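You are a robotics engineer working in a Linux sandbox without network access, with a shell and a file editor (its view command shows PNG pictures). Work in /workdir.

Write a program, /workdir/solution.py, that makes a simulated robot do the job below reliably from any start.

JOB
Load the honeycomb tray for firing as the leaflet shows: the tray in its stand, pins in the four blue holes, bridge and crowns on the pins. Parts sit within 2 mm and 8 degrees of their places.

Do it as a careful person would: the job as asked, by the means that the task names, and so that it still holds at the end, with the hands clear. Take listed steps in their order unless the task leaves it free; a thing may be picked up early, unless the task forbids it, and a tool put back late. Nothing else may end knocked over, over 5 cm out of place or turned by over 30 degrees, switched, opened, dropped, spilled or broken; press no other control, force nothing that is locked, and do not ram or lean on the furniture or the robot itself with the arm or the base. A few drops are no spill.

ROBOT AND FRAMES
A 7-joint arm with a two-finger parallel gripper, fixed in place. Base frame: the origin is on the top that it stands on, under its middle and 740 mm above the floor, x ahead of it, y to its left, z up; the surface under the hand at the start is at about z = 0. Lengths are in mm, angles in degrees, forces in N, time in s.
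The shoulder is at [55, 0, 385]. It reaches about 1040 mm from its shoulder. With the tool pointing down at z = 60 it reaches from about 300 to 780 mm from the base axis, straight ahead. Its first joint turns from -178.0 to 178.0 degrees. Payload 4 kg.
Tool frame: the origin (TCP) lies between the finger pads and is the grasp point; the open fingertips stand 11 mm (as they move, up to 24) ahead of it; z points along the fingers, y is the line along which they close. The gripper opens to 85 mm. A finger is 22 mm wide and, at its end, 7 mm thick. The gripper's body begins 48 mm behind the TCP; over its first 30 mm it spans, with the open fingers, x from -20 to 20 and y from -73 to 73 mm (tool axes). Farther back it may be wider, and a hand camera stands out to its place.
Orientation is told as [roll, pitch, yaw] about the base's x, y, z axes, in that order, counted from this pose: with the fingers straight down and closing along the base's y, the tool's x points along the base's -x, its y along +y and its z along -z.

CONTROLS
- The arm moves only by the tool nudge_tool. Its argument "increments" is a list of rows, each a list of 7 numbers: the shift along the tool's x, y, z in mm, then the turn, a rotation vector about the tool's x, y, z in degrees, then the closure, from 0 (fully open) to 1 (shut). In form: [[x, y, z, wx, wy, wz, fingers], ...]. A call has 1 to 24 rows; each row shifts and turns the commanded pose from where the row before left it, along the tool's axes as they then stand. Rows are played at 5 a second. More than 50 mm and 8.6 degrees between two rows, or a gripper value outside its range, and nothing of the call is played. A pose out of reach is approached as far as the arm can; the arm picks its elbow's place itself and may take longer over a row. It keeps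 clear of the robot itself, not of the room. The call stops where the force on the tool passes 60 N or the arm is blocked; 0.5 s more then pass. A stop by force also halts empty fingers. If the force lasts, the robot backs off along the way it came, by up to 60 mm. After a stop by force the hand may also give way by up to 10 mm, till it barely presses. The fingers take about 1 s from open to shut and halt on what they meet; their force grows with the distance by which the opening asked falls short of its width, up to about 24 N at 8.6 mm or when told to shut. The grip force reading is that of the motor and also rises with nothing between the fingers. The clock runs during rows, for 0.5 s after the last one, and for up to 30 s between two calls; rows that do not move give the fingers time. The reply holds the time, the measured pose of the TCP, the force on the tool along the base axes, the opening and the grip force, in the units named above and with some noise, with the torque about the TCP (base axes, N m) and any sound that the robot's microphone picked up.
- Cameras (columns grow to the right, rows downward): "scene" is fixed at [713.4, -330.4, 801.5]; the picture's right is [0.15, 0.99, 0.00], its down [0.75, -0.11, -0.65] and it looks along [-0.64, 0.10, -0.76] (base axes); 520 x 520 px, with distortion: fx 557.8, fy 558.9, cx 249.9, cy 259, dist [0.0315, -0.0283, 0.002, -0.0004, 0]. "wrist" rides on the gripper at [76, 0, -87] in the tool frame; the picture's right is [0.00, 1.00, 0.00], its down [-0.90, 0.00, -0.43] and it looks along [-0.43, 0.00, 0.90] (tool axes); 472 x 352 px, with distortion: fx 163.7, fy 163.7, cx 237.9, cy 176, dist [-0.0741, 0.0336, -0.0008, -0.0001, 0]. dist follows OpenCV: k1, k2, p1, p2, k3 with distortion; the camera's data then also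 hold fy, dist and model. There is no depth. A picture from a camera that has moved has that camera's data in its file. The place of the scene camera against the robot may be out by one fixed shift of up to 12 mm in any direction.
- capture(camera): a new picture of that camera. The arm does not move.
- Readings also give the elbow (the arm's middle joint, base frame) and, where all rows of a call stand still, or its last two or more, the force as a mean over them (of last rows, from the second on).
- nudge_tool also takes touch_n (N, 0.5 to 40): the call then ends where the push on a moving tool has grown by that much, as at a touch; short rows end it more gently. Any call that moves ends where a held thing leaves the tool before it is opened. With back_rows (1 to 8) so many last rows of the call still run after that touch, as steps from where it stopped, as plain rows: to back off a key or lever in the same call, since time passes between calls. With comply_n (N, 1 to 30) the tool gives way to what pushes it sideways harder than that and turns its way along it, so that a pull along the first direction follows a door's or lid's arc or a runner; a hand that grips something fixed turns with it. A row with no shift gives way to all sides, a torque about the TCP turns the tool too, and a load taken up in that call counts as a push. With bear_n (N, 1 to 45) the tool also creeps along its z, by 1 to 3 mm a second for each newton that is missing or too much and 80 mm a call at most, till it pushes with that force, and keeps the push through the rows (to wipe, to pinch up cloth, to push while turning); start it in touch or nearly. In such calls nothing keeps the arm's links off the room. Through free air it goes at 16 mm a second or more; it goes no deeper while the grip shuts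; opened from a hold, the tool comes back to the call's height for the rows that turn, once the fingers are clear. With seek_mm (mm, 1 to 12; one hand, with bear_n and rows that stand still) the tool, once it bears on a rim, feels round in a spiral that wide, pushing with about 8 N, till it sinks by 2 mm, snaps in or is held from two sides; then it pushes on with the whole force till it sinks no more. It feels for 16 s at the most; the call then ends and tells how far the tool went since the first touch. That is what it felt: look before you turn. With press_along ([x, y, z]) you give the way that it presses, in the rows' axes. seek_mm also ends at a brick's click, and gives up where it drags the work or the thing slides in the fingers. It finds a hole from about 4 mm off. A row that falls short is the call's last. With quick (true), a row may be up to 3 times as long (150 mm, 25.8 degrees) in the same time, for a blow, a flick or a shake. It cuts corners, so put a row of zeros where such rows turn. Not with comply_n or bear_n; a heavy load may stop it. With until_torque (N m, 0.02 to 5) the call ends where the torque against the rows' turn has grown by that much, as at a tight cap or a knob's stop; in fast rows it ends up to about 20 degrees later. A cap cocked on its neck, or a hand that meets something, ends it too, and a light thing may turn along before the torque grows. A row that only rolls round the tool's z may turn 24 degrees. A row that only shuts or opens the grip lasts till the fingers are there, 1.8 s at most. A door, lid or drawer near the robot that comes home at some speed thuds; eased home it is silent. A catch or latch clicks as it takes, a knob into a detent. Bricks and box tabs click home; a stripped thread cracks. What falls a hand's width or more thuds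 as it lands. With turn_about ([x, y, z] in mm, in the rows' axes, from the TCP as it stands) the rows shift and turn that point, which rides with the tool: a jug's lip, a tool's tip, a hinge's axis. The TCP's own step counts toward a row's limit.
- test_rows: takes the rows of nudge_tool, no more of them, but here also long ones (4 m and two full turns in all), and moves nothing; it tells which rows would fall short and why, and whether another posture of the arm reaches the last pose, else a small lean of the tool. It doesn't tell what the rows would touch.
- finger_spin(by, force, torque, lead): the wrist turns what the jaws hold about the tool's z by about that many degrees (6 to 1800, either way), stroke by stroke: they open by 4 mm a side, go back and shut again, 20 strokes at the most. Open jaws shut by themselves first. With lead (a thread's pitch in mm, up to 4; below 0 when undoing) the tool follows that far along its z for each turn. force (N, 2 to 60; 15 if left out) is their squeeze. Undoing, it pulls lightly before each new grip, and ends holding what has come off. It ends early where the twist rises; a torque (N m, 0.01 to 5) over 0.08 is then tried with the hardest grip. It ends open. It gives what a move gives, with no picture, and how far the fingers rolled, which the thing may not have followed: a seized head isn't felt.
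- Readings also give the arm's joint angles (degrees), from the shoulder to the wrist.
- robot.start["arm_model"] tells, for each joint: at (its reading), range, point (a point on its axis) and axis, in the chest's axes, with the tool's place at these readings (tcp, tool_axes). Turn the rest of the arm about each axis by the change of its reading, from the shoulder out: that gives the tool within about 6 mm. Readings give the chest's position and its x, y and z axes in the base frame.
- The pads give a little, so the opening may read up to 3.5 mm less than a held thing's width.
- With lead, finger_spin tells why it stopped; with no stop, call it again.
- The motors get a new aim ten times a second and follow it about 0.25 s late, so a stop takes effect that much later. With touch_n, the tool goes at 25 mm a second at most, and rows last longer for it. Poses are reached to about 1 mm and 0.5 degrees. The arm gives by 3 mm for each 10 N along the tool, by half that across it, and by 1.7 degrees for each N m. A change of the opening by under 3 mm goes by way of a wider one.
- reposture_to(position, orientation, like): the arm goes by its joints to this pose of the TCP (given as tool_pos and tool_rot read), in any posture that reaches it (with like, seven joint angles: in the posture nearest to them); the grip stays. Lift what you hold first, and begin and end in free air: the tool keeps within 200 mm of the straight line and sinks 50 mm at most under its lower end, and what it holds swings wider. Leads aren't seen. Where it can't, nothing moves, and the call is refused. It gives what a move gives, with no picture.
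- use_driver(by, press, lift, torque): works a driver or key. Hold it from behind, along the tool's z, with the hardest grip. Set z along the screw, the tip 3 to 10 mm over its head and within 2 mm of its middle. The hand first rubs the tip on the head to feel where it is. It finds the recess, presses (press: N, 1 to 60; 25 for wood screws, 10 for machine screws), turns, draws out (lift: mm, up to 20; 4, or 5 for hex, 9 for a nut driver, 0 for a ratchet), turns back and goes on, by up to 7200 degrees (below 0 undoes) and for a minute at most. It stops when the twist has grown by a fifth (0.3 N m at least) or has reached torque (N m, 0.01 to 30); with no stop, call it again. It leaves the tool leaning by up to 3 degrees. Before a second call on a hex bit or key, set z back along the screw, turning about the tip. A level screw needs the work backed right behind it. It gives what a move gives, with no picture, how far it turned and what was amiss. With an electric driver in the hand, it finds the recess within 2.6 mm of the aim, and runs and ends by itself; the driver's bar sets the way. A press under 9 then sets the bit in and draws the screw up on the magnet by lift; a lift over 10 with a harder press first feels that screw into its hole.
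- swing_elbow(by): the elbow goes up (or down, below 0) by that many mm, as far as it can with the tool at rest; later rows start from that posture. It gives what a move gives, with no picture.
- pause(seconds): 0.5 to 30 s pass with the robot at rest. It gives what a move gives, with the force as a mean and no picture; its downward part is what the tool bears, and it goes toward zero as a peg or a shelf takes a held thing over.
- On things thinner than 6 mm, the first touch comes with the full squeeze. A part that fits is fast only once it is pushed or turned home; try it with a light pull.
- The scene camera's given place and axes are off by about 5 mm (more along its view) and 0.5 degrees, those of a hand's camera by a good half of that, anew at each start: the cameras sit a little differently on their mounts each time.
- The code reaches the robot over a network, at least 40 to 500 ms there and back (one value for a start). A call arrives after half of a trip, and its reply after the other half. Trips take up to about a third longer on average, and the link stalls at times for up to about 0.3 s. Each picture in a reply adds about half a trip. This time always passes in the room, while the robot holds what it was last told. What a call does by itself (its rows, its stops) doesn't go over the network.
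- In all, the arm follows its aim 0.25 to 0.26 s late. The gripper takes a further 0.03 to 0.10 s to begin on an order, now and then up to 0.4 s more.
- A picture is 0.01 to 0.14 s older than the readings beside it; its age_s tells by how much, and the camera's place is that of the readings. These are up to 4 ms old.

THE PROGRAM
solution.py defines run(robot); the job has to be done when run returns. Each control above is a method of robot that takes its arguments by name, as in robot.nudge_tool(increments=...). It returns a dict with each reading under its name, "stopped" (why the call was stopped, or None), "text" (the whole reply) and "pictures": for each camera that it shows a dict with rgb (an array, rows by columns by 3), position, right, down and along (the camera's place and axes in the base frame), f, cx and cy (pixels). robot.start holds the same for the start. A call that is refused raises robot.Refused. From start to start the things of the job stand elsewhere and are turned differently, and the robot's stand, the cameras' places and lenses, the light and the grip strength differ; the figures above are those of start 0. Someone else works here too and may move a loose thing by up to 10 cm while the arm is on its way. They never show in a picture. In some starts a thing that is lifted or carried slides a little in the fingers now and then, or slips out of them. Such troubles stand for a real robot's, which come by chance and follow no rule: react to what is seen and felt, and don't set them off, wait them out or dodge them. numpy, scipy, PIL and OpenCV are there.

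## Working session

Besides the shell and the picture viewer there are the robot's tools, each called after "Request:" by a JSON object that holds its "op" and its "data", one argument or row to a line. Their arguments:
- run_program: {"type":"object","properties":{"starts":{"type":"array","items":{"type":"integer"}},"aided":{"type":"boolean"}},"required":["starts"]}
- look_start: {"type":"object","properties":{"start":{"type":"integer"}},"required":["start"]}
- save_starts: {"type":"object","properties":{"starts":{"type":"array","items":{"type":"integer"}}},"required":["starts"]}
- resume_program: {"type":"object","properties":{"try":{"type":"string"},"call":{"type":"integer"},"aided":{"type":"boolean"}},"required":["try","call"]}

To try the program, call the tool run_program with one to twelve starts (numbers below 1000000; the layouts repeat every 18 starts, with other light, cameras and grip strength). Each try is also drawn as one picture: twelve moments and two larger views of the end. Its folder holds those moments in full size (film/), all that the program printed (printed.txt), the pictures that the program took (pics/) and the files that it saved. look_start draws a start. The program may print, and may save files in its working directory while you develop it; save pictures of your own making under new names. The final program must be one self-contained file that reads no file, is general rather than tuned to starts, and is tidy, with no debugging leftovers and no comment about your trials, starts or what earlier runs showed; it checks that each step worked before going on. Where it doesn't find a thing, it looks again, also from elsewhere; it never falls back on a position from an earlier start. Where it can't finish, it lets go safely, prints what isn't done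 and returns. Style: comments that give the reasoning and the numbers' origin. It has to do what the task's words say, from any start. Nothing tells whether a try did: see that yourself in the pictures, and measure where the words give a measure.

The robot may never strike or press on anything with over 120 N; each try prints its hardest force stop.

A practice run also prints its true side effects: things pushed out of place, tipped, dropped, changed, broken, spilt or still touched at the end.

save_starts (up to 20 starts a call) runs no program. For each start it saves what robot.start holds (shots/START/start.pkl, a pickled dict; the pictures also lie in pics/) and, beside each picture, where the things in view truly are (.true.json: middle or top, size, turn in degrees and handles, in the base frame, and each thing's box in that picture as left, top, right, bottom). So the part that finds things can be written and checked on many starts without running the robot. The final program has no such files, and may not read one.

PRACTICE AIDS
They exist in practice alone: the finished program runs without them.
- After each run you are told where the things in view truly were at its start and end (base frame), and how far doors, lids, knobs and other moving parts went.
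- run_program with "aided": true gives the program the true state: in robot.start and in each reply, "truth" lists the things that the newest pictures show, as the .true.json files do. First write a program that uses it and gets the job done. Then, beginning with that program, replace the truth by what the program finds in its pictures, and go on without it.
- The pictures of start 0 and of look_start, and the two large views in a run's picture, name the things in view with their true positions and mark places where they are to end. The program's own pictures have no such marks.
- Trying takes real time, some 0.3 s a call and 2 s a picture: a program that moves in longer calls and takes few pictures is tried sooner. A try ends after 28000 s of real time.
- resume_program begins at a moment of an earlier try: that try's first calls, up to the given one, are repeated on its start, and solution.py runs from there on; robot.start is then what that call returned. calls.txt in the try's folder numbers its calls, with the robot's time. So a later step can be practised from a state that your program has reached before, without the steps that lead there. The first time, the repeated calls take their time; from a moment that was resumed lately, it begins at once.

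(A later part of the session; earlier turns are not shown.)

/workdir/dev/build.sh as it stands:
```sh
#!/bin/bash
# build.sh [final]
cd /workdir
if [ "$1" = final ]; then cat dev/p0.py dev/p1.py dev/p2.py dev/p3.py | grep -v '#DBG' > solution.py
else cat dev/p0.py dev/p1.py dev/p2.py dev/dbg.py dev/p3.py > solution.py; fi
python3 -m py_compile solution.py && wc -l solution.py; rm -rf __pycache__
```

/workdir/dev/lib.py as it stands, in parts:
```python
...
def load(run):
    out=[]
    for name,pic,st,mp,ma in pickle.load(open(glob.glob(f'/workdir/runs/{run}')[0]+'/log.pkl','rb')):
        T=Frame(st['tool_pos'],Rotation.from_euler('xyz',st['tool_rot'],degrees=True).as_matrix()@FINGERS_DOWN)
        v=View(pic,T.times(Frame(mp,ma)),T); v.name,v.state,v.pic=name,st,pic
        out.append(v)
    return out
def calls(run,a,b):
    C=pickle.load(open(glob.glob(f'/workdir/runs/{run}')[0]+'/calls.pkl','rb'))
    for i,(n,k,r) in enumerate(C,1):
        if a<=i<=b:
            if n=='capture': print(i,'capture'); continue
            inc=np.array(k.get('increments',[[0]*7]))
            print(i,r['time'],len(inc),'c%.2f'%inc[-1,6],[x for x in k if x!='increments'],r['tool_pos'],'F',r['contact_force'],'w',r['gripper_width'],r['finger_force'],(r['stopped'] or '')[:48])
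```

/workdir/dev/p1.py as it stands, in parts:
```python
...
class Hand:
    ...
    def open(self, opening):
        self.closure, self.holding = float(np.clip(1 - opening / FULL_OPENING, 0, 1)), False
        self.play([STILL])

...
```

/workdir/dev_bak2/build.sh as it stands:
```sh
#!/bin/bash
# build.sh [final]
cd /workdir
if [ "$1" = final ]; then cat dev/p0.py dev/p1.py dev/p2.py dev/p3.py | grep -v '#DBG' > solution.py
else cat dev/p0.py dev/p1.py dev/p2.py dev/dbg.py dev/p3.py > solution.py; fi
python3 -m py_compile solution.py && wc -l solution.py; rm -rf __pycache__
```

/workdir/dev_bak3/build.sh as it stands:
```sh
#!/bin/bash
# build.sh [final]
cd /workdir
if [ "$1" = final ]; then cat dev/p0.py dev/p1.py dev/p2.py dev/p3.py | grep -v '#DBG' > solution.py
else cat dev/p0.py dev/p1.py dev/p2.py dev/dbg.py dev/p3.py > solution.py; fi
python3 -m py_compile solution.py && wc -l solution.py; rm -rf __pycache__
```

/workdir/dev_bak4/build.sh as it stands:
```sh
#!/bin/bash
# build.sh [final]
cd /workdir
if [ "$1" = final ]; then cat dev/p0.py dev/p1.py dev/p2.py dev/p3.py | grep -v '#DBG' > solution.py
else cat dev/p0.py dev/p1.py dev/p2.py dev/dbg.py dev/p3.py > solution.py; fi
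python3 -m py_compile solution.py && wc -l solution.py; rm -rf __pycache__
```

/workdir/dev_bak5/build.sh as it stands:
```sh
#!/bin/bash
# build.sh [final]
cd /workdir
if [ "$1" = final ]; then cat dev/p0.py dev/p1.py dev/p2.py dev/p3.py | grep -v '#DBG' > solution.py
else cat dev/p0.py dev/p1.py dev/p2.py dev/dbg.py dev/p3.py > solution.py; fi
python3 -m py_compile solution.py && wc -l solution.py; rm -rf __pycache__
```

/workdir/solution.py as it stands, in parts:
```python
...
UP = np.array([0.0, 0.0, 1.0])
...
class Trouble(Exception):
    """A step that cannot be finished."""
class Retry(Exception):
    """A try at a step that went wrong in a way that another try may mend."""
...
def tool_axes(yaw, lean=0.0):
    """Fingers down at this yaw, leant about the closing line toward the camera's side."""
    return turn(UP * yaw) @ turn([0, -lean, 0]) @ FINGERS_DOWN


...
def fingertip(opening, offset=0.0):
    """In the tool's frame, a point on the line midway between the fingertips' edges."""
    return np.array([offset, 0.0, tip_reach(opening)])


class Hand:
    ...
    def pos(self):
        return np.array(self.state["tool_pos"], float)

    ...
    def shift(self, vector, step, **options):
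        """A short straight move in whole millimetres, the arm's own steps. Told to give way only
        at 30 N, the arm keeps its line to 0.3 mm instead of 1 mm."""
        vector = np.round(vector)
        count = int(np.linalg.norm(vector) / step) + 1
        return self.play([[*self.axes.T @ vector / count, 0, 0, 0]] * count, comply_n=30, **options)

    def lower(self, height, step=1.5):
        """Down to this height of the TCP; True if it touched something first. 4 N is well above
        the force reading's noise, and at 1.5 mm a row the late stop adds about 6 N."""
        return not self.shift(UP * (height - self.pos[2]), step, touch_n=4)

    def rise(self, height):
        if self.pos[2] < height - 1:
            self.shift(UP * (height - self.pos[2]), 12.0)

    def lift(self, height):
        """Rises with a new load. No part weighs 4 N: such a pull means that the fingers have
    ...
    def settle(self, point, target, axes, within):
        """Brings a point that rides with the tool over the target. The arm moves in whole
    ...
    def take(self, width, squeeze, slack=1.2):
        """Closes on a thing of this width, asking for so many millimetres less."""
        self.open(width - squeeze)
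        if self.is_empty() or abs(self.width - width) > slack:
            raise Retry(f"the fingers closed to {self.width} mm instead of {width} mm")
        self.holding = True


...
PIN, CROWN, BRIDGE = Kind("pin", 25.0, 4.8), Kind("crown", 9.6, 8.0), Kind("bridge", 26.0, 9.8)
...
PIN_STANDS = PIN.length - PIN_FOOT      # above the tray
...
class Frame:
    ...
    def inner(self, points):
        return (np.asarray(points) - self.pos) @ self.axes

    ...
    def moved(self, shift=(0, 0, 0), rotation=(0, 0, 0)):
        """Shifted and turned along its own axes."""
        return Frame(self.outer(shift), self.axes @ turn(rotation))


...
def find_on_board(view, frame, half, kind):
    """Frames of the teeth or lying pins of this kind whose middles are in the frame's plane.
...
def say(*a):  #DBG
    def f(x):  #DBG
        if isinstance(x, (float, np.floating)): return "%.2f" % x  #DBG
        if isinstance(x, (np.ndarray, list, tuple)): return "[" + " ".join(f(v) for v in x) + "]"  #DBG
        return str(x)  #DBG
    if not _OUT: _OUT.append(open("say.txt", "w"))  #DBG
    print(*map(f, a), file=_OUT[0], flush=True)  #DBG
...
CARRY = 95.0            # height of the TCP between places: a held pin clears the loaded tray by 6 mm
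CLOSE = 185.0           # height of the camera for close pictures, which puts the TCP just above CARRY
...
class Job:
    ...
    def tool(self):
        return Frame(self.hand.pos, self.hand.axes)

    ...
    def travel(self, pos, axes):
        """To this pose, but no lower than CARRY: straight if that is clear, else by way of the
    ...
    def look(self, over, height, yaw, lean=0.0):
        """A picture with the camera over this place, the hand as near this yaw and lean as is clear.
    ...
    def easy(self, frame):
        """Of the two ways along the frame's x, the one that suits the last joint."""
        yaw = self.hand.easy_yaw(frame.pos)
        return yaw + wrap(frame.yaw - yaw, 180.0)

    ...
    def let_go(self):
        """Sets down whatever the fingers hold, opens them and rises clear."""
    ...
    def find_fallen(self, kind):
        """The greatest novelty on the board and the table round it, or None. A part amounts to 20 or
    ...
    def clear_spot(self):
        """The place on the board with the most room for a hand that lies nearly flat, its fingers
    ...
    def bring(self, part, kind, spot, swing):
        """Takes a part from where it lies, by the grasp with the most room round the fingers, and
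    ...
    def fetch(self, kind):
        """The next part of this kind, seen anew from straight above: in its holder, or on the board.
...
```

```bash
cd /workdir && cat dev/dbg.py | head -60; python3 - <<'E'
import pickle,numpy as np
C=pickle.load(open('/workdir/runs/040_start141/calls.pkl','rb'))
print(len(C))
for i,c in enumerate(C):
    if i<503: continue
    n,a,r=c[0],c[1],c[2]
    if n=='capture': continue
    inc=a.get('increments')
    s=np.round(np.sum(inc,0)[:3],1) if inc else ''
    tr=[(t['centre'],t['yaw'],t['tilt']) for t in r.get('truth') or [] if 'pin' in t['name'] and t['centre'][2]<12]
    print(i+1,n,len(inc) if inc else '',s,round(inc[-1][6],2) if inc else '',{k:v for k,v in a.items() if k!='increments'},r['tool_pos'],r['tool_rot'],r['gripper_width'],r['contact_force'],(r['stopped'] or '')[:30],tr)
E
```

```text
import pickle, sys  #DBG
LOG = []  #DBG
BF = Frame.level([145, -322, 0], 135)  #DBG
_OUT = []  #DBG
def say(*a):  #DBG
    def f(x):  #DBG
        if isinstance(x, (float, np.floating)): return "%.2f" % x  #DBG
        if isinstance(x, (np.ndarray, list, tuple)): return "[" + " ".join(f(v) for v in x) + "]"  #DBG
        return str(x)  #DBG
    if not _OUT: _OUT.append(open("say.txt", "w"))  #DBG
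    print(*map(f, a), file=_OUT[0], flush=True)  #DBG
CALLS = []  #DBG
class Spy:  #DBG
    def __init__(self, robot):  #DBG
        self._r, self.start, self.Refused = robot, robot.start, robot.Refused  #DBG
    def __getattr__(self, name):  #DBG
        def call(**k):  #DBG
            r = getattr(self._r, name)(**k)  #DBG
            CALLS.append((name, k, {a: b for a, b in r.items() if a != "pictures"}))  #DBG
            keys = ("time:", "tool_", "contact_f", "mean f", "moment", "gripper_w", "finger_f", "joint", "elbow", "chest")  #DBG
            extra = [l for l in r["text"].split("\n") if l and not l.startswith(keys)]  #DBG
            extra = [l for l in extra if not l.startswith("stopped in row")]  #DBG
            if name != "capture" and (extra or r["stopped"] and "as much as was asked" not in r["stopped"]): say("  !", len(CALLS), (r["stopped"] or "").split(";")[0], *extra)  #DBG
            return r  #DBG
        return call  #DBG
605
504 nudge_tool 3 [ 0.4 -0.3 39. ] 0.85 {} [289.7, -318.9, 55.8] [0.1, -0.1, 75.7] 12.8 [-0.5, 0.5, 0.4]  [([268.0, -392.0, 8.0], 137.0, 90)]
506 nudge_tool 1 [0. 0. 0.] 0.85 {} [289.7, -318.8, 56.0] [0.1, -0.1, 75.7] 12.8 [0.5, -1.1, 0.6]  [([268.0, -392.0, 8.0], 137.0, 90)]
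507 nudge_tool 4 [ -0.1   0.1 -39. ] 0.85 {'comply_n': 30} [289.8, -318.5, 95.3] [0.0, -0.1, 75.7] 12.8 [-0.6, 0.8, 0.0]  [([268.0, -392.0, 8.0], 137.0, 90)]
508 nudge_tool 22 [15.5 53.5  0.2] 0.85 {} [268.7, -391.6, 94.2] [0.0, -0.2, -133.4] 12.8 [-0.1, -0.1, -0.9]  [([268.0, -392.0, 8.0], 137.0, 90)]
509 nudge_tool 9 [ 0.1 -0.  40. ] 0.85 {'comply_n': 30, 'touch_n': 4} [268.6, -391.6, 55.2] [0.0, -0.2, -133.5] 12.8 [0.5, 0.2, -0.2]  [([268.0, -392.0, 8.0], 137.0, 90)]
510 nudge_tool 14 [ 0.1  0.  27. ] 0.85 {'comply_n': 30, 'touch_n': 4} [268.8, -391.5, 30.3] [0.0, -0.2, -133.5] 12.8 [-0.4, 0.9, 0.8] stopped in row 14: the force o [([268.0, -392.0, 8.0], 137.0, 90)]
511 nudge_tool 2 [-0. -0. -1.] 0.85 {'comply_n': 30} [269.0, -391.4, 31.2] [0.0, -0.2, -133.5] 12.8 [0.6, -0.2, 0.4]  [([268.0, -392.0, 8.0], 137.0, 90)]
512 nudge_tool 1 [0. 0. 0.] 1.0 {} [270.0, -392.3, 34.8] [0.0, -0.2, -133.4] 0.1 [-0.1, 0.8, 1.2] stopped in row 1: the held thi [([269.0, -393.0, 8.0], 137.0, 90)]
513 nudge_tool 1 [0. 0. 0.] 0.9 {} [269.9, -392.3, 34.7] [0.0, -0.2, -133.5] 7.9 [-0.5, -1.1, -0.4]  [([267.0, -391.0, 8.0], 137.0, 90)]
514 nudge_tool 6 [ -0.2  -0.  -60. ] 0.9 {'comply_n': 30} [270.2, -392.6, 94.9] [0.1, -0.2, -133.5] 7.9 [-1.2, 0.3, -0.2]  [([267.0, -391.0, 8.0], 137.0, 90)]
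515 nudge_tool 1 [0. 0. 0.] 0.76 {} [270.3, -392.5, 94.5] [0.0, -0.2, -133.5] 20.1 [-0.3, -0.7, 0.1]  [([267.0, -391.0, 8.0], 137.0, 90)]
516 nudge_tool 12 [-152.4 -136.   -16.3] 0.76 {} [79.4, -282.3, 111.2] [0.3, 0.3, 150.5] 20.1 [0.2, 0.1, -0.1]  [([267.0, -391.0, 8.0], 137.0, 90)]
518 nudge_tool 14 [  7.9 -96.7   0.3] 0.76 {} [184.5, -256.4, 110.7] [0.1, -0.1, 60.5] 20.1 [1.3, 0.2, -0.4]  [([267.0, -391.0, 8.0], 137.0, 90)]
520 nudge_tool 11 [130.9  20.5   9.6] 0.76 {} [171.0, -398.3, 101.1] [-0.2, 0.0, 135.4] 20.1 [0.5, -0.9, 0.5]  [([267.0, -391.0, 8.0], 137.0, 90)]
522 nudge_tool 1 [0. 0. 0.] 0.76 {} [171.0, -398.0, 101.1] [-0.1, 0.0, 135.3] 20.1 [-0.5, 0.6, 1.2]  [([267.0, -391.0, 8.0], 137.0, 90)]
523 nudge_tool 6 [-142.8  -32.6   -9.8] 0.76 {} [79.9, -283.5, 110.0] [0.0, 0.0, 150.4] 20.1 [0.3, -0.3, 0.7]  [([267.0, -391.0, 8.0], 137.0, 90)]
525 nudge_tool 1 [0. 0. 0.] 0.76 {} [79.9, -283.4, 110.0] [-0.1, 0.0, 150.3] 20.1 [0.5, 0.3, -0.5]  [([267.0, -391.0, 8.0], 137.0, 90)]
526 nudge_tool 5 [103.7  -3.1  -0.9] 0.76 {} [166.0, -341.0, 110.7] [0.0, -0.1, 135.5] 20.1 [0.3, 0.3, 0.3]  [([267.0, -391.0, 8.0], 137.0, 90)]
528 nudge_tool 1 [0. 0. 0.] 0.76 {} [165.8, -341.1, 110.9] [0.0, -0.1, 135.6] 20.1 [0.7, 0.9, -0.3]  [([267.0, -391.0, 8.0], 137.0, 90)]
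529 nudge_tool 9 [-1.756e+02 -1.650e+01  1.000e-01] 0.76 {} [-2.0, -265.4, 111.1] [0.2, -0.2, -164.9] 20.1 [0.3, 0.1, -0.2]  [([267.0, -391.0, 8.0], 137.0, 90)]
531 nudge_tool 1 [0. 0. 0.] 0.76 {} [-1.8, -265.6, 111.1] [0.1, -0.2, -165.0] 20.1 [-0.3, -0.1, -1.0]  [([267.0, -391.0, 8.0], 137.0, 90)]
532 nudge_tool 11 [256.7  91.9  -0. ] 0.76 {} [241.9, -414.3, 111.3] [-0.4, 0.0, 135.6] 20.1 [0.6, -0.4, -0.7]  [([267.0, -391.0, 8.0], 137.0, 90)]
534 nudge_tool 10 [-72.3 -72.9  16.7] 0.76 {} [289.7, -319.1, 94.5] [0.1, 0.1, 75.3] 20.1 [-0.4, -0.7, 0.0]  [([267.0, -391.0, 8.0], 137.0, 90)]
535 nudge_tool 3 [-1.2  0.1 38.6] 0.76 {} [289.7, -317.5, 55.7] [0.0, 0.1, 75.3] 20.1 [-0.1, -0.3, 0.5]  [([267.0, -391.0, 8.0], 137.0, 90)]
537 nudge_tool 1 [0. 0. 0.] 0.85 {} [289.8, -317.6, 55.9] [-0.1, 0.1, 75.3] 12.8 [0.7, -0.4, -0.2]  [([267.0, -391.0, 8.0], 137.0, 90)]
538 nudge_tool 4 [  0.1  -0.1 -39. ] 0.85 {'comply_n': 30} [289.5, -317.3, 94.4] [-0.1, 0.2, 75.3] 12.8 [-0.2, -0.8, -0.1]  [([267.0, -391.0, 8.0], 137.0, 90)]
539 nudge_tool 22 [15.  53.7 -0.5] 0.85 {} [267.6, -390.2, 93.7] [0.0, 0.0, -133.0] 12.8 [0.9, 0.5, -0.8]  [([267.0, -391.0, 8.0], 137.0, 90)]
540 nudge_tool 8 [ 0.  0. 39.] 0.85 {'comply_n': 30, 'touch_n': 4} [268.0, -391.0, 54.8] [0.0, 0.0, -133.1] 12.8 [-0.4, -0.1, -0.5]  [([267.0, -391.0, 8.0], 137.0, 90)]
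541 nudge_tool 2 [ 0.  -1.4  0. ] 0.85 {'comply_n': 30} [267.0, -389.5, 54.9] [0.3, 0.6, -133.1] 12.8 [0.2, 0.3, -0.1]  [([267.0, -391.0, 8.0], 137.0, 90)]
542 nudge_tool 14 [-0.3 -0.1 26. ] 0.85 {'comply_n': 30, 'touch_n': 4} [267.2, -389.9, 30.4] [0.3, 0.6, -133.1] 12.8 [0.2, -0.3, 0.3] stopped in row 14: the force o [([267.0, -391.0, 8.0], 137.0, 90)]
543 nudge_tool 2 [ 0.  0. -1.] 0.85 {'comply_n': 30} [267.1, -389.7, 31.2] [0.3, 0.6, -133.1] 12.8 [0.1, -0.4, 0.3]  [([267.0, -391.0, 8.0], 137.0, 90)]
544 nudge_tool 1 [0. 0. 0.] 1.0 {} [267.1, -389.8, 31.4] [0.4, 0.6, -133.1] 4.3 [0.4, 0.9, 0.9]  [([267.0, -391.0, 8.0], 137.0, 90)]
545 nudge_tool 4 [  0.1   0.1 -12. ] 1.0 {'comply_n': 30, 'touch_n': 4} [267.3, -390.2, 32.6] [0.3, 0.6, -133.1] 0.0 [-0.1, 0.3, -0.4] stopped in row 2: the force on [([279.0, -403.0, 8.0], 138.0, 90)]
546 nudge_tool 1 [0. 0. 0.] 0.91 {} [267.4, -390.4, 32.6] [0.3, 0.6, -133.1] 8.3 [-0.5, 0.3, 0.2]  [([279.0, -403.0, 8.0], 138.0, 90)]
547 nudge_tool 6 [  0.6   0.3 -62. ] 0.91 {'comply_n': 30} [267.7, -390.1, 94.7] [0.4, 0.6, -133.1] 8.3 [-0.5, 0.0, -0.2]  [([279.0, -403.0, 8.0], 138.0, 90)]
548 nudge_tool 1 [0. 0. 0.] 0.76 {} [267.7, -390.0, 94.6] [0.3, 0.6, -133.1] 20.1 [0.3, -0.6, 0.6]  [([279.0, -403.0, 8.0], 138.0, 90)]
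549 nudge_tool 12 [-149.7 -133.7  -17.2] 0.76 {} [78.9, -283.0, 110.3] [0.0, -0.1, 150.2] 20.1 [-0.1, -0.5, 0.0]  [([279.0, -403.0, 8.0], 138.0, 90)]
551 nudge_tool 13 [  7.9 -97.2  -0.7] 0.76 {} [185.2, -255.9, 111.3] [-0.3, 0.2, 60.4] 20.1 [-0.1, 0.0, -0.5]  [([279.0, -403.0, 8.0], 138.0, 90)]
553 nudge_tool 11 [131.2  21.   10.8] 0.76 {} [172.5, -398.6, 101.2] [-0.1, 0.1, 135.4] 20.1 [0.1, -0.7, -0.2]  [([279.0, -403.0, 8.0], 138.0, 90)]
555 nudge_tool 1 [0. 0. 0.] 0.76 {} [172.5, -398.6, 101.2] [-0.1, 0.1, 135.4] 20.1 [0.6, -0.2, 0.3]  [([279.0, -403.0, 8.0], 138.0, 90)]
556 nudge_tool 6 [-144.4  -32.3   -9.9] 0.76 {} [79.2, -281.8, 110.7] [0.1, 0.0, 150.4] 20.1 [1.2, -0.4, -0.2]  [([279.0, -403.0, 8.0], 138.0, 90)]
558 nudge_tool 1 [0. 0. 0.] 0.76 {} [79.3, -282.0, 110.5] [0.0, -0.1, 150.4] 20.1 [0.0, 0.6, 0.6]  [([279.0, -403.0, 8.0], 138.0, 90)]
559 nudge_tool 5 [105.   -2.2  -0.6] 0.76 {} [166.6, -342.3, 111.2] [0.1, -0.1, 135.5] 20.1 [0.1, 0.3, -0.3]  [([279.0, -403.0, 8.0], 138.0, 90)]
561 nudge_tool 1 [0. 0. 0.] 0.76 {} [166.5, -342.3, 111.4] [0.1, -0.1, 135.5] 20.1 [-0.4, 0.7, -0.2]  [([279.0, -403.0, 8.0], 138.0, 90)]
562 nudge_tool 9 [-176.5  -17.2    0.7] 0.76 {} [-2.8, -265.8, 111.3] [-0.2, 0.2, -164.6] 20.1 [-0.4, 0.1, -0.1]  [([279.0, -403.0, 8.0], 138.0, 90)]
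564 nudge_tool 1 [0. 0. 0.] 0.76 {} [-2.3, -266.0, 111.2] [-0.2, 0.2, -164.7] 20.1 [-0.5, 0.3, 0.3]  [([279.0, -403.0, 8.0], 138.0, 90)]
565 nudge_tool 11 [2.567e+02 9.210e+01 2.000e-01] 0.76 {} [241.2, -416.2, 111.1] [0.0, -0.2, 135.4] 20.1 [-0.2, -0.1, 0.1]  [([279.0, -403.0, 8.0], 138.0, 90)]
567 nudge_tool 1 [0. 0. 0.] 0.85 {} [240.8, -416.2, 111.3] [0.0, -0.1, 135.4] 12.9 [0.5, -0.3, 0.5]  [([279.0, -403.0, 8.0], 138.0, 90)]
568 nudge_tool 13 [-10.5 -37.2  16.3] 0.85 {} [279.6, -400.9, 94.9] [-0.1, 0.1, 47.5] 12.9 [0.5, -0.3, 0.8]  [([279.0, -403.0, 8.0], 138.0, 90)]
569 nudge_tool 9 [-0.1  0.1 40. ] 0.85 {'comply_n': 30, 'touch_n': 4} [279.8, -400.7, 54.5] [-0.1, 0.1, 47.6] 12.9 [0.4, 0.2, 1.0]  [([279.0, -403.0, 8.0], 138.0, 90)]
570 nudge_tool 2 [-0.7 -0.7  0. ] 0.85 {'comply_n': 30} [280.5, -400.9, 54.8] [-0.1, 0.1, 47.6] 12.9 [-2.0, 0.4, -0.2]  [([279.0, -403.0, 8.0], 138.0, 90)]
571 nudge_tool 14 [-0.  0. 26.] 0.85 {'comply_n': 30, 'touch_n': 4} [281.1, -400.8, 30.1] [-0.1, 0.0, 47.6] 12.9 [0.1, 0.1, 1.1] stopped in row 14: the force o [([279.0, -403.0, 8.0], 138.0, 90)]
572 nudge_tool 2 [ 0. -0. -1.] 0.85 {'comply_n': 30} [281.2, -401.0, 31.0] [-0.1, 0.1, 47.6] 12.9 [-1.3, -0.1, -0.1]  [([279.0, -403.0, 8.0], 138.0, 90)]
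573 nudge_tool 1 [0. 0. 0.] 1.0 {} [282.2, -402.3, 34.4] [-0.4, 0.1, 47.6] 0.0 [-0.3, 0.4, 7.0]  [([281.0, -405.0, 8.0], 138.0, 90)]
574 nudge_tool 1 [0. 0. 0.] 0.91 {} [282.1, -402.2, 34.5] [-0.4, 0.1, 47.6] 7.8 [-0.4, 0.7, 0.1]  [([282.0, -406.0, 8.0], 138.0, 90)]
575 nudge_tool 6 [  0.1  -0.4 -60. ] 0.91 {'comply_n': 30} [282.3, -402.1, 94.3] [-0.4, 0.1, 47.6] 7.8 [-0.5, 0.3, -0.4]  [([282.0, -406.0, 8.0], 138.0, 90)]
576 nudge_tool 1 [0. 0. 0.] 0.76 {} [282.4, -402.3, 94.8] [-0.4, 0.2, 47.6] 19.9 [0.5, 0.8, -0.6]  [([282.0, -406.0, 8.0], 138.0, 90)]
577 nudge_tool 15 [-119.9  166.4  -16.9] 0.76 {} [80.6, -282.9, 111.7] [0.0, -0.2, 150.5] 19.9 [-1.0, -0.6, 0.0]  [([282.0, -406.0, 8.0], 138.0, 90)]
579 nudge_tool 14 [  7.2 -96.    0.6] 0.76 {} [183.2, -256.6, 109.5] [-0.1, -0.3, 60.4] 19.9 [0.5, 0.0, -0.1]  [([282.0, -406.0, 8.0], 138.0, 90)]
581 nudge_tool 11 [130.8  19.1   8.2] 0.76 {} [173.2, -399.0, 102.7] [0.0, 0.0, 135.3] 19.9 [-0.3, 0.3, -0.1]  [([282.0, -406.0, 8.0], 138.0, 90)]
583 nudge_tool 1 [0. 0. 0.] 0.76 {} [173.2, -398.9, 102.6] [0.0, 0.0, 135.2] 19.9 [-0.4, 0.6, 0.4]  [([282.0, -406.0, 8.0], 138.0, 90)]
584 nudge_tool 6 [-145.1  -31.8   -8.3] 0.76 {} [80.2, -282.5, 111.6] [0.3, 0.2, 150.2] 19.9 [-0.2, -0.4, -0.3]  [([282.0, -406.0, 8.0], 138.0, 90)]
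586 nudge_tool 1 [0. 0. 0.] 0.76 {} [80.3, -282.5, 111.5] [0.3, 0.1, 150.2] 19.9 [-0.1, -0.4, -0.5]  [([282.0, -406.0, 8.0], 138.0, 90)]
587 nudge_tool 5 [103.9  -2.2   0.7] 0.76 {} [165.5, -340.2, 109.7] [-0.1, -0.3, 135.7] 19.9 [-0.6, -1.1, 0.3]  [([282.0, -406.0, 8.0], 138.0, 90)]
589 nudge_tool 1 [0. 0. 0.] 0.76 {} [165.2, -340.1, 109.9] [-0.1, -0.3, 135.7] 19.9 [1.2, 0.0, -0.6]  [([282.0, -406.0, 8.0], 138.0, 90)]
590 nudge_tool 9 [-174.7  -16.    -0.6] 0.76 {} [-1.7, -267.0, 112.4] [0.1, 0.1, -164.7] 19.9 [0.7, 0.3, -0.3]  [([282.0, -406.0, 8.0], 138.0, 90)]
592 nudge_tool 1 [0. 0. 0.] 0.76 {} [-1.5, -267.3, 112.5] [0.1, 0.1, -164.7] 19.9 [0.2, 0.3, 0.2]  [([282.0, -406.0, 8.0], 138.0, 90)]
593 nudge_tool 11 [255.7  91.1   1.9] 0.76 {} [240.4, -414.8, 108.3] [-0.2, -0.2, 135.4] 19.9 [-0.5, -0.4, -0.5]  [([282.0, -406.0, 8.0], 138.0, 90)]
595 nudge_tool 1 [0. 0. 0.] 0.85 {} [240.5, -414.9, 108.3] [-0.2, -0.1, 135.4] 12.8 [0.2, -0.2, -0.2]  [([282.0, -406.0, 8.0], 138.0, 90)]
596 nudge_tool 13 [ -5.7 -39.5  13.3] 0.85 {} [283.3, -404.3, 95.8] [-0.2, 0.0, 48.5] 12.8 [0.1, -2.2, -0.2]  [([282.0, -406.0, 8.0], 138.0, 90)]
597 nudge_tool 9 [ 0.   0.1 41. ] 0.85 {'comply_n': 30, 'touch_n': 4} [282.0, -404.8, 54.4] [-0.1, 0.0, 48.5] 12.8 [-0.8, 0.0, 0.0]  [([229.0, -363.0, 8.0], 142.0, 90)]
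598 nudge_tool 2 [-0.7 -0.7  0. ] 0.85 {'comply_n': 30} [283.5, -404.2, 54.5] [0.0, -0.5, 48.5] 12.8 [0.4, 0.0, 0.6]  [([229.0, -363.0, 8.0], 142.0, 90)]
599 nudge_tool 14 [ 0.2  0.  26. ] 0.85 {'comply_n': 30, 'touch_n': 4} [283.6, -404.1, 30.1] [0.0, -0.5, 48.5] 12.8 [-0.3, -0.1, 0.5] stopped in row 14: the force o [([229.0, -363.0, 8.0], 142.0, 90)]
600 nudge_tool 2 [-0.  0. -1.] 0.85 {'comply_n': 30} [283.8, -404.0, 31.3] [0.0, -0.5, 48.5] 12.8 [0.0, 0.0, 0.1]  [([229.0, -363.0, 8.0], 142.0, 90)]
601 nudge_tool 1 [0. 0. 0.] 1.0 {} [283.8, -404.1, 31.3] [0.0, -0.5, 48.5] 0.0 [-0.5, 0.0, -0.9]  [([229.0, -363.0, 8.0], 142.0, 90)]
602 nudge_tool 1 [0. 0. 0.] 0.91 {} [283.8, -404.1, 31.2] [0.0, -0.5, 48.5] 7.9 [0.2, 0.0, 0.0]  [([229.0, -363.0, 8.0], 142.0, 90)]
603 nudge_tool 6 [ -0.6   0.  -64. ] 0.91 {'comply_n': 30} [284.3, -404.0, 95.5] [-0.1, -0.5, 48.5] 7.9 [0.3, 0.2, 0.6]  [([229.0, -363.0, 8.0], 142.0, 90)]
604 nudge_tool 1 [0. 0. 0.] 0.81 {} [284.2, -404.2, 95.2] [0.0, -0.5, 48.5] 15.8 [-0.1, -0.3, -0.2]  [([229.0, -363.0, 8.0], 142.0, 90)]
605 nudge_tool 8 [ -0.8   0.  -95. ] 0.81 {'comply_n': 30} [284.2, -404.3, 190.5] [-0.1, -0.5, 48.5] 15.8 [0.5, 0.4, 0.4]  [([229.0, -363.0, 8.0], 142.0, 90)]
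```

```bash
cd /workdir && python3 - <<'E'
import pickle,numpy as np
C=pickle.load(open('/workdir/runs/040_start130/calls.pkl','rb'))
print(len(C))
last=None
for i,c in enumerate(C):
    if i<330: continue
    n,a,r=c[0],c[1],c[2]
    tr=[(t['name'],t['centre'],t['yaw'],t['tilt']) for t in r.get('truth') or [] if 'pin' in t['name']]
    s=str(tr)
    if s!=last and i<440: print(i+1,n,r['tool_pos'],r['gripper_width'],tr)
    last=s
E
grep -n capture runs/040_start130/calls.txt | sed -n '60,90p'; cat dev/t_nov.py
```

```text
724
331 nudge_tool [152.8, -349.9, 95.1] 5.1 [('firing pin', [226.0, -452.0, 20.0], -45.0, 0), ('firing pin', [141.0, -338.0, 77.0], -27.0, 0), ('firing pin', [128.0, -326.0, 40.0], 116.0, 0), ('firing pin', [249.0, -475.0, 20.0], -45.0, 0)]
332 nudge_tool [153.4, -351.6, 95.2] 5.1 [('firing pin', [226.0, -452.0, 20.0], -45.0, 0), ('firing pin', [141.0, -340.0, 77.0], -27.0, 1), ('firing pin', [128.0, -326.0, 40.0], 116.0, 0), ('firing pin', [249.0, -475.0, 20.0], -45.0, 0)]
333 nudge_tool [152.2, -350.5, 95.4] 5.1 [('firing pin', [226.0, -452.0, 20.0], -45.0, 0), ('firing pin', [140.0, -339.0, 77.0], -27.0, 0), ('firing pin', [128.0, -326.0, 40.0], 116.0, 0), ('firing pin', [249.0, -475.0, 20.0], -45.0, 0)]
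334 nudge_tool [152.4, -351.0, 68.6] 5.1 [('firing pin', [226.0, -452.0, 20.0], -45.0, 0), ('firing pin', [140.0, -339.0, 50.0], -27.0, 0), ('firing pin', [128.0, -326.0, 40.0], 116.0, 0), ('firing pin', [249.0, -475.0, 20.0], -45.0, 0)]
335 nudge_tool [152.4, -351.1, 61.2] 5.1 [('firing pin', [226.0, -452.0, 20.0], -45.0, 0), ('firing pin', [140.0, -339.0, 43.0], -27.0, 0), ('firing pin', [128.0, -326.0, 39.0], 116.0, 0), ('firing pin', [249.0, -475.0, 20.0], -45.0, 0)]
336 nudge_tool [152.5, -351.2, 61.2] 11.8 [('firing pin', [226.0, -452.0, 20.0], -45.0, 0), ('firing pin', [141.0, -338.0, 39.0], -24.0, 0), ('firing pin', [128.0, -326.0, 39.0], 116.0, 0), ('firing pin', [249.0, -475.0, 20.0], -45.0, 0)]
337 nudge_tool [152.5, -351.7, 96.2] 11.8 [('firing pin', [226.0, -452.0, 20.0], -45.0, 0), ('firing pin', [141.0, -338.0, 40.0], -24.0, 0), ('firing pin', [128.0, -326.0, 40.0], 116.0, 0), ('firing pin', [249.0, -475.0, 20.0], -45.0, 0)]
348 nudge_tool [226.5, -452.9, 40.0] 4.7 [('firing pin', [226.0, -453.0, 20.0], -45.0, 1), ('firing pin', [141.0, -338.0, 40.0], -24.0, 0), ('firing pin', [128.0, -326.0, 40.0], 116.0, 0), ('firing pin', [249.0, -475.0, 20.0], -45.0, 0)]
349 nudge_tool [226.3, -453.1, 52.5] 4.7 [('firing pin', [226.0, -453.0, 32.0], -45.0, 1), ('firing pin', [141.0, -338.0, 40.0], -24.0, 0), ('firing pin', [128.0, -326.0, 40.0], 116.0, 0), ('firing pin', [249.0, -475.0, 20.0], -45.0, 0)]
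350 nudge_tool [226.3, -452.6, 94.6] 4.7 [('firing pin', [226.0, -453.0, 74.0], -45.0, 0), ('firing pin', [141.0, -338.0, 40.0], -24.0, 0), ('firing pin', [128.0, -326.0, 40.0], 116.0, 0), ('firing pin', [249.0, -475.0, 20.0], -45.0, 0)]
351 nudge_tool [137.4, -299.5, 95.2] 4.7 [('firing pin', [137.0, -299.0, 75.0], -45.0, 0), ('firing pin', [141.0, -338.0, 40.0], -24.0, 0), ('firing pin', [128.0, -326.0, 40.0], 116.0, 0), ('firing pin', [249.0, -475.0, 20.0], -45.0, 0)]
352 nudge_tool [136.3, -301.3, 95.0] 4.7 [('firing pin', [136.0, -301.0, 74.0], -45.0, 1), ('firing pin', [141.0, -338.0, 40.0], -24.0, 0), ('firing pin', [128.0, -326.0, 40.0], 116.0, 0), ('firing pin', [249.0, -475.0, 20.0], -45.0, 0)]
353 nudge_tool [136.4, -300.2, 94.6] 4.7 [('firing pin', [136.0, -300.0, 74.0], -45.0, 1), ('firing pin', [141.0, -338.0, 40.0], -24.0, 0), ('firing pin', [128.0, -326.0, 40.0], 116.0, 0), ('firing pin', [249.0, -475.0, 20.0], -45.0, 0)]
354 nudge_tool [136.9, -300.2, 70.4] 4.7 [('firing pin', [137.0, -300.0, 50.0], -45.0, 1), ('firing pin', [141.0, -338.0, 40.0], -24.0, 0), ('firing pin', [128.0, -326.0, 40.0], 116.0, 0), ('firing pin', [249.0, -475.0, 20.0], -45.0, 0)]
356 nudge_tool [137.1, -299.5, 60.0] 4.7 [('firing pin', [137.0, -299.0, 39.0], -45.0, 1), ('firing pin', [141.0, -338.0, 40.0], -24.0, 0), ('firing pin', [128.0, -325.0, 39.0], 116.0, 0), ('firing pin', [249.0, -475.0, 20.0], -45.0, 0)]
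357 nudge_tool [137.0, -299.4, 59.9] 11.8 [('firing pin', [136.0, -299.0, 40.0], -45.0, 0), ('firing pin', [141.0, -338.0, 40.0], -24.0, 0), ('firing pin', [128.0, -326.0, 40.0], 116.0, 0), ('firing pin', [249.0, -475.0, 20.0], -45.0, 0)]
406 nudge_tool [249.0, -475.2, 52.2] 4.8 [('firing pin', [136.0, -299.0, 40.0], -45.0, 0), ('firing pin', [141.0, -338.0, 40.0], -24.0, 0), ('firing pin', [128.0, -326.0, 40.0], 116.0, 0), ('firing pin', [249.0, -475.0, 32.0], -45.0, 0)]
407 nudge_tool [249.5, -475.5, 95.4] 0.0 [('firing pin', [136.0, -299.0, 40.0], -45.0, 0), ('firing pin', [141.0, -338.0, 40.0], -24.0, 0), ('firing pin', [128.0, -326.0, 40.0], 116.0, 0), ('firing pin', [249.0, -475.0, 20.0], -48.0, 2)]
420 nudge_tool [249.0, -474.2, 39.7] 4.7 [('firing pin', [136.0, -299.0, 40.0], -45.0, 0), ('firing pin', [141.0, -338.0, 40.0], -24.0, 0), ('firing pin', [128.0, -326.0, 40.0], 116.0, 0), ('firing pin', [249.0, -475.0, 20.0], -49.0, 0)]
421 nudge_tool [249.0, -474.8, 52.1] 4.7 [('firing pin', [136.0, -299.0, 40.0], -45.0, 0), ('firing pin', [141.0, -338.0, 40.0], -24.0, 0), ('firing pin', [128.0, -326.0, 40.0], 116.0, 0), ('firing pin', [249.0, -475.0, 32.0], -49.0, 0)]
422 nudge_tool [249.3, -475.2, 95.4] 4.7 [('firing pin', [136.0, -299.0, 40.0], -45.0, 0), ('firing pin', [141.0, -338.0, 40.0], -24.0, 0), ('firing pin', [128.0, -326.0, 40.0], 116.0, 0), ('firing pin', [250.0, -476.0, 75.0], -49.0, 0)]
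423 nudge_tool [145.8, -299.1, 94.7] 4.7 [('firing pin', [136.0, -299.0, 40.0], -45.0, 0), ('firing pin', [141.0, -338.0, 40.0], -24.0, 0), ('firing pin', [128.0, -326.0, 40.0], 116.0, 0), ('firing pin', [146.0, -300.0, 75.0], -46.0, 0)]
424 nudge_tool [144.8, -299.3, 94.4] 4.7 [('firing pin', [136.0, -299.0, 40.0], -45.0, 0), ('firing pin', [141.0, -338.0, 40.0], -24.0, 0), ('firing pin', [128.0, -326.0, 40.0], 116.0, 0), ('firing pin', [145.0, -300.0, 74.0], -46.0, 1)]
425 nudge_tool [144.8, -299.8, 76.0] 4.7 [('firing pin', [136.0, -299.0, 39.0], -45.0, 0), ('firing pin', [141.0, -338.0, 40.0], -24.0, 0), ('firing pin', [128.0, -325.0, 40.0], 116.0, 0), ('firing pin', [145.0, -300.0, 56.0], -46.0, 1)]
426 nudge_tool [144.9, -299.4, 79.1] 4.7 [('firing pin', [136.0, -300.0, 39.0], -45.0, 1), ('firing pin', [141.0, -338.0, 40.0], -24.0, 0), ('firing pin', [128.0, -325.0, 40.0], 116.0, 0), ('firing pin', [145.0, -300.0, 59.0], -46.0, 1)]
427 nudge_tool [145.1, -300.3, 76.0] 4.7 [('firing pin', [136.0, -300.0, 39.0], -45.0, 1), ('firing pin', [141.0, -338.0, 40.0], -24.0, 0), ('firing pin', [128.0, -325.0, 39.0], 116.0, 0), ('firing pin', [146.0, -301.0, 56.0], -46.0, 1)]
428 nudge_tool [145.0, -300.5, 76.0] 4.7 [('firing pin', [136.0, -299.0, 39.0], -45.0, 0), ('firing pin', [141.0, -338.0, 40.0], -24.0, 0), ('firing pin', [128.0, -325.0, 40.0], 117.0, 0), ('firing pin', [145.0, -301.0, 56.0], -46.0, 1)]
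429 nudge_tool [142.9, -300.4, 75.8] 4.7 [('firing pin', [135.0, -300.0, 40.0], -41.0, 6), ('firing pin', [141.0, -339.0, 40.0], -21.0, 0), ('firing pin', [128.0, -326.0, 40.0], 117.0, 0), ('firing pin', [143.0, -301.0, 56.0], -44.0, 1)]
430 nudge_tool [142.6, -300.2, 75.7] 12.2 [('firing pin', [135.0, -301.0, 40.0], -42.0, 9), ('firing pin', [141.0, -339.0, 40.0], -20.0, 0), ('firing pin', [128.0, -326.0, 39.0], 117.0, 0), ('firing pin', [145.0, -301.0, 39.0], 2.0, 0)]
431 nudge_tool [142.2, -300.4, 94.2] 12.2 [('firing pin', [136.0, -301.0, 40.0], -41.0, 9), ('firing pin', [141.0, -339.0, 40.0], -21.0, 0), ('firing pin', [128.0, -326.0, 40.0], 117.0, 0), ('firing pin', [145.0, -301.0, 40.0], 1.0, 0)]
285:285 502.6 s capture
288:288 505.4 s capture
291:291 508.7 s capture
294:294 512.8 s capture
297:297 517.3 s capture
300:300 524.6 s capture
318:318 559.2 s capture
340:340 597.9 s capture
342:342 600.2 s capture
362:362 629.1 s capture
364:364 633.0 s capture
366:366 636.6 s capture
369:369 639.6 s capture
372:372 643.0 s capture
375:375 647.3 s capture
378:378 652.0 s capture
380:380 656.0 s capture
382:382 660.0 s capture
384:384 662.0 s capture
386:386 665.1 s capture
388:388 667.5 s capture
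390:390 671.6 s capture
392:392 673.6 s capture
396:396 678.2 s capture
398:398 682.1 s capture
400:400 685.3 s capture
411:411 702.8 s capture
413:413 706.5 s capture
415:415 709.7 s capture
434:434 752.7 s capture
437:437 755.0 s capture
exec(open('/workdir/dev/lib.py').read())
import os
out=[]
for d in sorted(sum((glob.glob('runs/'+g) for g in sys.argv[1:]),[])):
    run=os.path.basename(d)
    if not os.path.exists(d+'/log.pkl'): continue
    V=[v for v in load(run) if v.name=='look_at_strip']
    before={}; seen=set()
    for v in V:
        p=BF.inner(v.camera.pos); along=min((0,-105,105,-210),key=lambda a:abs(a-p[0]))
        if abs(p[0]-along)>8 or abs(p[1])>8: continue
        if along not in before: before[along]=v; continue
        T=[t for t in v.state.get('truth') or [] if any(k in t['name'] for k in('pin','crown','bridge'))]
        key=(along,tuple(tuple(t['centre']) for t in T))
        if key in seen: continue
        seen.add(key)
        plane=Frame.level([*BF.outer([along,0,0])[:2],10],135)
        for r in find_new(before[along],v,plane,(76.,230.)):
            amount,part=r[:2]
            if abs(plane.inner(part.pos)[0])>58 or np.linalg.norm(BF.inner(part.pos)[:2])<50 and along==0: continue
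            def dist(t):
                c=np.array(t['centre']); e=v.camera.pos
                return np.linalg.norm(e+(c-e)*(e[2]-10)/(e[2]-c[2])-part.pos)
            t=min(T,key=dist,default=None); real=t is not None and dist(t)<9 and t['centre'][2]<17
            fits=[k.name for k in (PIN,CROWN,BRIDGE) if any(np.linalg.norm(o.pos-part.pos)<6 for o in find_on_board(v,Frame.level(part.pos),24.,k))]
            out.append((real,t['name'].split()[1]+('^' if t['tilt']<20 else '') if real else '',float(amount),fits,np.round(BF.inner(part.pos)[:2]),run))
pickle.dump(out,open('/tmp/nov.pkl','wb'))
for name in sorted({o[1] for o in out}):
    O=[o for o in out if o[1]==name]
    print('==',name or 'false',len(O))
    if name: print(' '.join('%d%s%s'%(o[2],'T' if abs(o[4][1])>75 or abs(o[4][0])>200 else '','+' if name.strip('^') in o[3] else '') for o in sorted(O,key=lambda o:o[2])))
    else:
        for o in sorted(O,key=lambda o:-o[2]):
            if o[2]>5 and o[4][1]<150 or o[3]: print('%s:%d%s%s'%(o[5][1:3]+'_'+o[5][9:],o[2],o[4].astype(int),o[3] or ''),end=' ')
        print()
```

```bash
cd /workdir && cat > dev/x_lie.py <<'E'


# practice experiment: grip a lying pin again and again, in several ways
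RNG = np.random.default_rng()
VAR = [0]
def reach(self, tip, aim, axes, early):
    hand, goal = self.hand, aim - axes @ tip
    self.travel(goal, axes)
    if hand.lower(goal[2] + 26, 5.0):
        raise Retry("the hand met something above the part")
    hand.settle(tip, aim, axes, 0.7)
    if hand.lower(goal[2], 2.0):
        if hand.pos[2] > goal[2] + early:
            raise Retry("the fingers met something on their way to the part")
        if VAR[0] in (0, 3):
            hand.shift(UP, 1.0)
def pick(self, point, aim, axes, width, squeeze, offset=0.0, slack=1.2, early=2.5):
    hand = self.hand
    hand.open(width + 8)
    self.reach(fingertip(width, offset), aim, axes, early)
    z0 = hand.pos[2]
    try:
        hand.take(width, 3.6 if VAR[0] >= 2 else squeeze, slack)
    finally:
        say("TAKE", VAR[0], z0, hand.pos[2] - z0, hand.width, hand.state["finger_force"], hand.state["contact_force"])
    in_hand = self.tool.inner(point)
    hand.lift(CARRY)
    return in_hand * [1, 0, 1]
def lp(self, hole):
    hand = self.hand
    spot = self.clear_spot()
    pin = self.fetch(PIN)
    axes = tool_axes(self.easy(self.tray))
    self.pick(pin.pos - UP * PIN.length, pin.pos - UP * (PIN_STANDS - 2), axes, PIN.width, 9)
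    ax = tool_axes(spot.yaw + 180, 25)
    self.travel(spot.pos, ax)
    hand.lower(42, 5.0)
    hand.open(20)
    hand.rise(CARRY)
    Job.reach, Job.pick = reach, pick
    for i in range(36):
        VAR[0] = i % 4
        st = self.robot.capture(camera="wrist")
        view = self.look(spot.pos, CLOSE, spot.yaw + 180)
        parts = find_on_board(view, spot.moved(UP * 2.4), 60.0, PIN)
        try:
            part = parts[0] if parts else self.find_fallen(PIN)
            if not part: break
            self.handled = []
            self.bring(part, PIN, spot, RNG.uniform(-40, 40))
            say("RESULT", VAR[0], "ok")
        except Retry as e:
            say("RESULT", VAR[0], "fail", e, hand.pos[2])
            self.let_go()
    raise Trouble("done")
Job.load_pin = lp
E
bash dev/build.sh && cat dev/x_lie.py >> solution.py
```

```text
1515 solution.py
```

Request:
{"op": "run_program", "data": {
  "starts": [141,143],
  "aided": true
}}

```text
start 141: the program ran to its end; ended at 1402 s after 719 calls; force stops 0; side effects: none; picture: runs/041_start141/film.png
truly, at the start (base frame, mm): honeycomb tray middle [147.0, -450.0, 11.0], turned -134.0 degrees; firing pin middle [226.0, -452.0, 20.0], turned -45.0 degrees; firing pin middle [204.0, -430.0, 20.0], turned -45.0 degrees; firing pin middle [181.0, -407.0, 20.0], turned -45.0 degrees; firing pin middle [249.0, -475.0, 20.0], turned -45.0 degrees; unglazed crown middle [57.0, -283.0, 19.0], turned 135.0 degrees; unglazed crown middle [29.0, -254.0, 19.0], turned 135.0 degrees; porcelain bridge middle [85.0, -226.0, 19.0], turned 135.0 degrees; leaflet middle [2.0, -530.0, 133.0], turned 134.0 degrees
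truly, at the end (base frame, mm): honeycomb tray middle [145.0, -322.0, 29.0], turned 135.0 degrees; firing pin middle [226.0, -453.0, 20.0], turned -45.0 degrees; firing pin middle [204.0, -430.0, 20.0], turned -45.0 degrees; firing pin middle [268.0, -394.0, 8.0], turned 152.0 degrees; firing pin middle [249.0, -475.0, 20.0], turned -45.0 degrees; unglazed crown middle [57.0, -283.0, 19.0], turned 135.0 degrees; unglazed crown middle [29.0, -254.0, 19.0], turned 135.0 degrees; porcelain bridge middle [85.0, -226.0, 19.0], turned 135.0 degrees; steel tray stand middle [145.0, -322.0, 16.0], turned 135.0 degrees; firing board middle [145.0, -322.0, 10.0], turned 135.0 degrees; leaflet middle [2.0, -530.0, 133.0], turned 134.0 degrees; folded teal shirt middle [470.0, -652.0, 29.0], turned 136.0 degrees; folded teal shirt middle [467.0, -659.0, 9.0], turned 134.0 degrees
Stopped: done. Not in place: pin, pin, pin, pin, bridge, crown, crown.

start 143: the program ran to its end; ended at 1250 s after 725 calls; force stops 0; side effects: none; picture: runs/041_start143/film.png
truly, at the start (base frame, mm): honeycomb tray middle [327.0, -456.0, 10.0], turned -51.0 degrees; firing pin middle [226.0, -452.0, 20.0], turned -45.0 degrees; firing pin middle [181.0, -407.0, 20.0], turned -45.0 degrees; unglazed crown middle [57.0, -283.0, 19.0], turned 135.0 degrees; unglazed crown middle [29.0, -254.0, 19.0], turned 135.0 degrees; porcelain bridge middle [85.0, -226.0, 19.0], turned 135.0 degrees; steel tray stand middle [145.0, -322.0, 16.0], turned 135.0 degrees; firing board middle [145.0, -322.0, 10.0], turned 135.0 degrees; leaflet middle [-49.0, -489.0, 133.0], turned 127.0 degrees
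truly, at the end (base frame, mm): honeycomb tray middle [145.0, -322.0, 29.0], turned 135.0 degrees; firing pin middle [226.0, -453.0, 20.0], turned -45.0 degrees; firing pin middle [269.0, -393.0, 8.0], turned 162.0 degrees; firing pin middle [181.0, -407.0, 20.0], turned -45.0 degrees; unglazed crown middle [57.0, -283.0, 19.0], turned 135.0 degrees; unglazed crown middle [29.0, -254.0, 19.0], turned 135.0 degrees; porcelain bridge middle [85.0, -226.0, 19.0], turned 135.0 degrees; steel tray stand middle [145.0, -322.0, 16.0], turned 135.0 degrees; firing board middle [145.0, -322.0, 10.0], turned 135.0 degrees; leaflet middle [-49.0, -489.0, 133.0], turned 127.0 degrees; folded teal shirt middle [470.0, -652.0, 29.0], turned 136.0 degrees; folded teal shirt middle [467.0, -659.0, 9.0], turned 134.0 degrees
Stopped: done. Not in place: pin, pin, pin, pin, bridge, crown, crown.
```

```bash
cd /workdir && for s in 141 143; do grep "TAKE\|RESULT.*fail" runs/041_start$s/say.txt | cut -c1-100| awk '{ if ($1=="TAKE") printf "%s:%s/%s/%s/%s ", $2,$3,$4,$5,$6; else print "\n"$0 }'; echo; done
```

```text
0:31.30/-0.10/4.70/37.40 1:30.40/0.20/5.40/38.20 2:30.30/0.10/5.30/38.40 3:31.40/0.20/4.50/37.30 
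RESULT 3 fail it slipped out of the fingers 33.00
0:31.60/-0.10/4.90/38.10 1:30.10/-0.10/5.10/38.70 2:30.30/0.00/5.30/38.00 3:30.20/0.00/5.10/38.20 0:31.30/-0.10/5.10/37.80 1:30.40/0.20/5.30/38.20 2:30.30/0.10/5.30/38.50 3:31.30/-0.10/4.70/38.40 0:31.30/-0.10/5.20/38.10 1:30.30/-0.10/5.10/37.90 2:30.30/-0.10/5.40/37.90 3:31.60/-0.20/5.00/38.00 0:31.40/-0.20/4.90/37.70 1:30.20/0.10/5.00/38.80 2:30.40/0.00/5.10/38.40 
RESULT 2 fail it slipped out of the fingers 95.70
3:24.40/-0.10/22.00/0.10 
RESULT 3 fail the fingers closed to 22.0 mm instead of 25.0 mm 24.30
0:25.30/-0.10/4.90/38.20 1:30.20/0.20/5.10/38.00 2:30.30/-0.10/5.20/38.40 3:31.20/3.60/0.00/33.00 
RESULT 3 fail it slipped out of the fingers 34.80
0:30.60/-0.20/5.20/38.10 1:30.30/-0.10/5.10/37.80 2:30.30/0.00/5.40/38.00 3:31.20/0.00/4.50/38.70 0:30.30/0.10/5.10/38.10 1:30.30/0.00/4.80/37.70 2:30.30/-0.20/5.20/37.50 3:30.10/0.20/5.20/38.30 0:31.20/0.10/4.30/38.10 
RESULT 0 fail it slipped out of the fingers 34.50
1:30.40/0.20/5.20/38.00 2:30.20/0.10/5.10/38.00 3:31.40/0.00/4.90/38.10 
0:30.30/-0.20/4.70/39.90 1:30.30/-0.20/5.10/39.80 2:30.10/0.10/5.20/40.40 3:31.50/0.00/4.90/40.20 0:30.40/0.00/5.10/40.00 1:30.10/-0.10/5.30/39.40 2:30.30/0.00/5.10/40.10 3:31.30/0.00/5.30/40.30 0:30.20/0.00/5.40/40.00 1:30.30/-0.20/5.10/40.20 2:30.20/-0.10/4.80/40.20 3:31.30/-0.10/4.90/39.90 0:30.10/-0.10/5.10/40.70 1:30.30/-0.10/5.20/40.10 2:30.40/0.00/5.40/40.10 3:31.20/-0.10/4.80/39.60 0:31.30/-0.10/4.60/39.80 1:30.50/0.00/5.20/40.60 2:30.30/0.00/5.10/40.50 3:30.30/-0.30/5.50/40.10 0:30.20/-0.10/5.10/39.60 1:30.20/0.10/5.00/40.00 2:30.30/0.00/5.10/39.70 3:31.50/0.00/4.70/39.90 0:31.40/0.00/4.60/39.80 1:30.40/0.10/5.00/40.60 2:30.30/0.10/5.40/40.30 3:30.10/0.10/5.00/39.70 0:31.30/-0.10/4.80/40.00 1:30.50/0.10/5.00/39.70 2:30.20/0.00/4.90/40.50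 3:31.50/0.00/4.80/39.70 0:31.00/-0.10/4.60/39.90 1:30.00/0.30/5.00/39.90 2:30.20/-0.10/4.90/39.80 3:30.20/-0.10/5.30/39.70 
```

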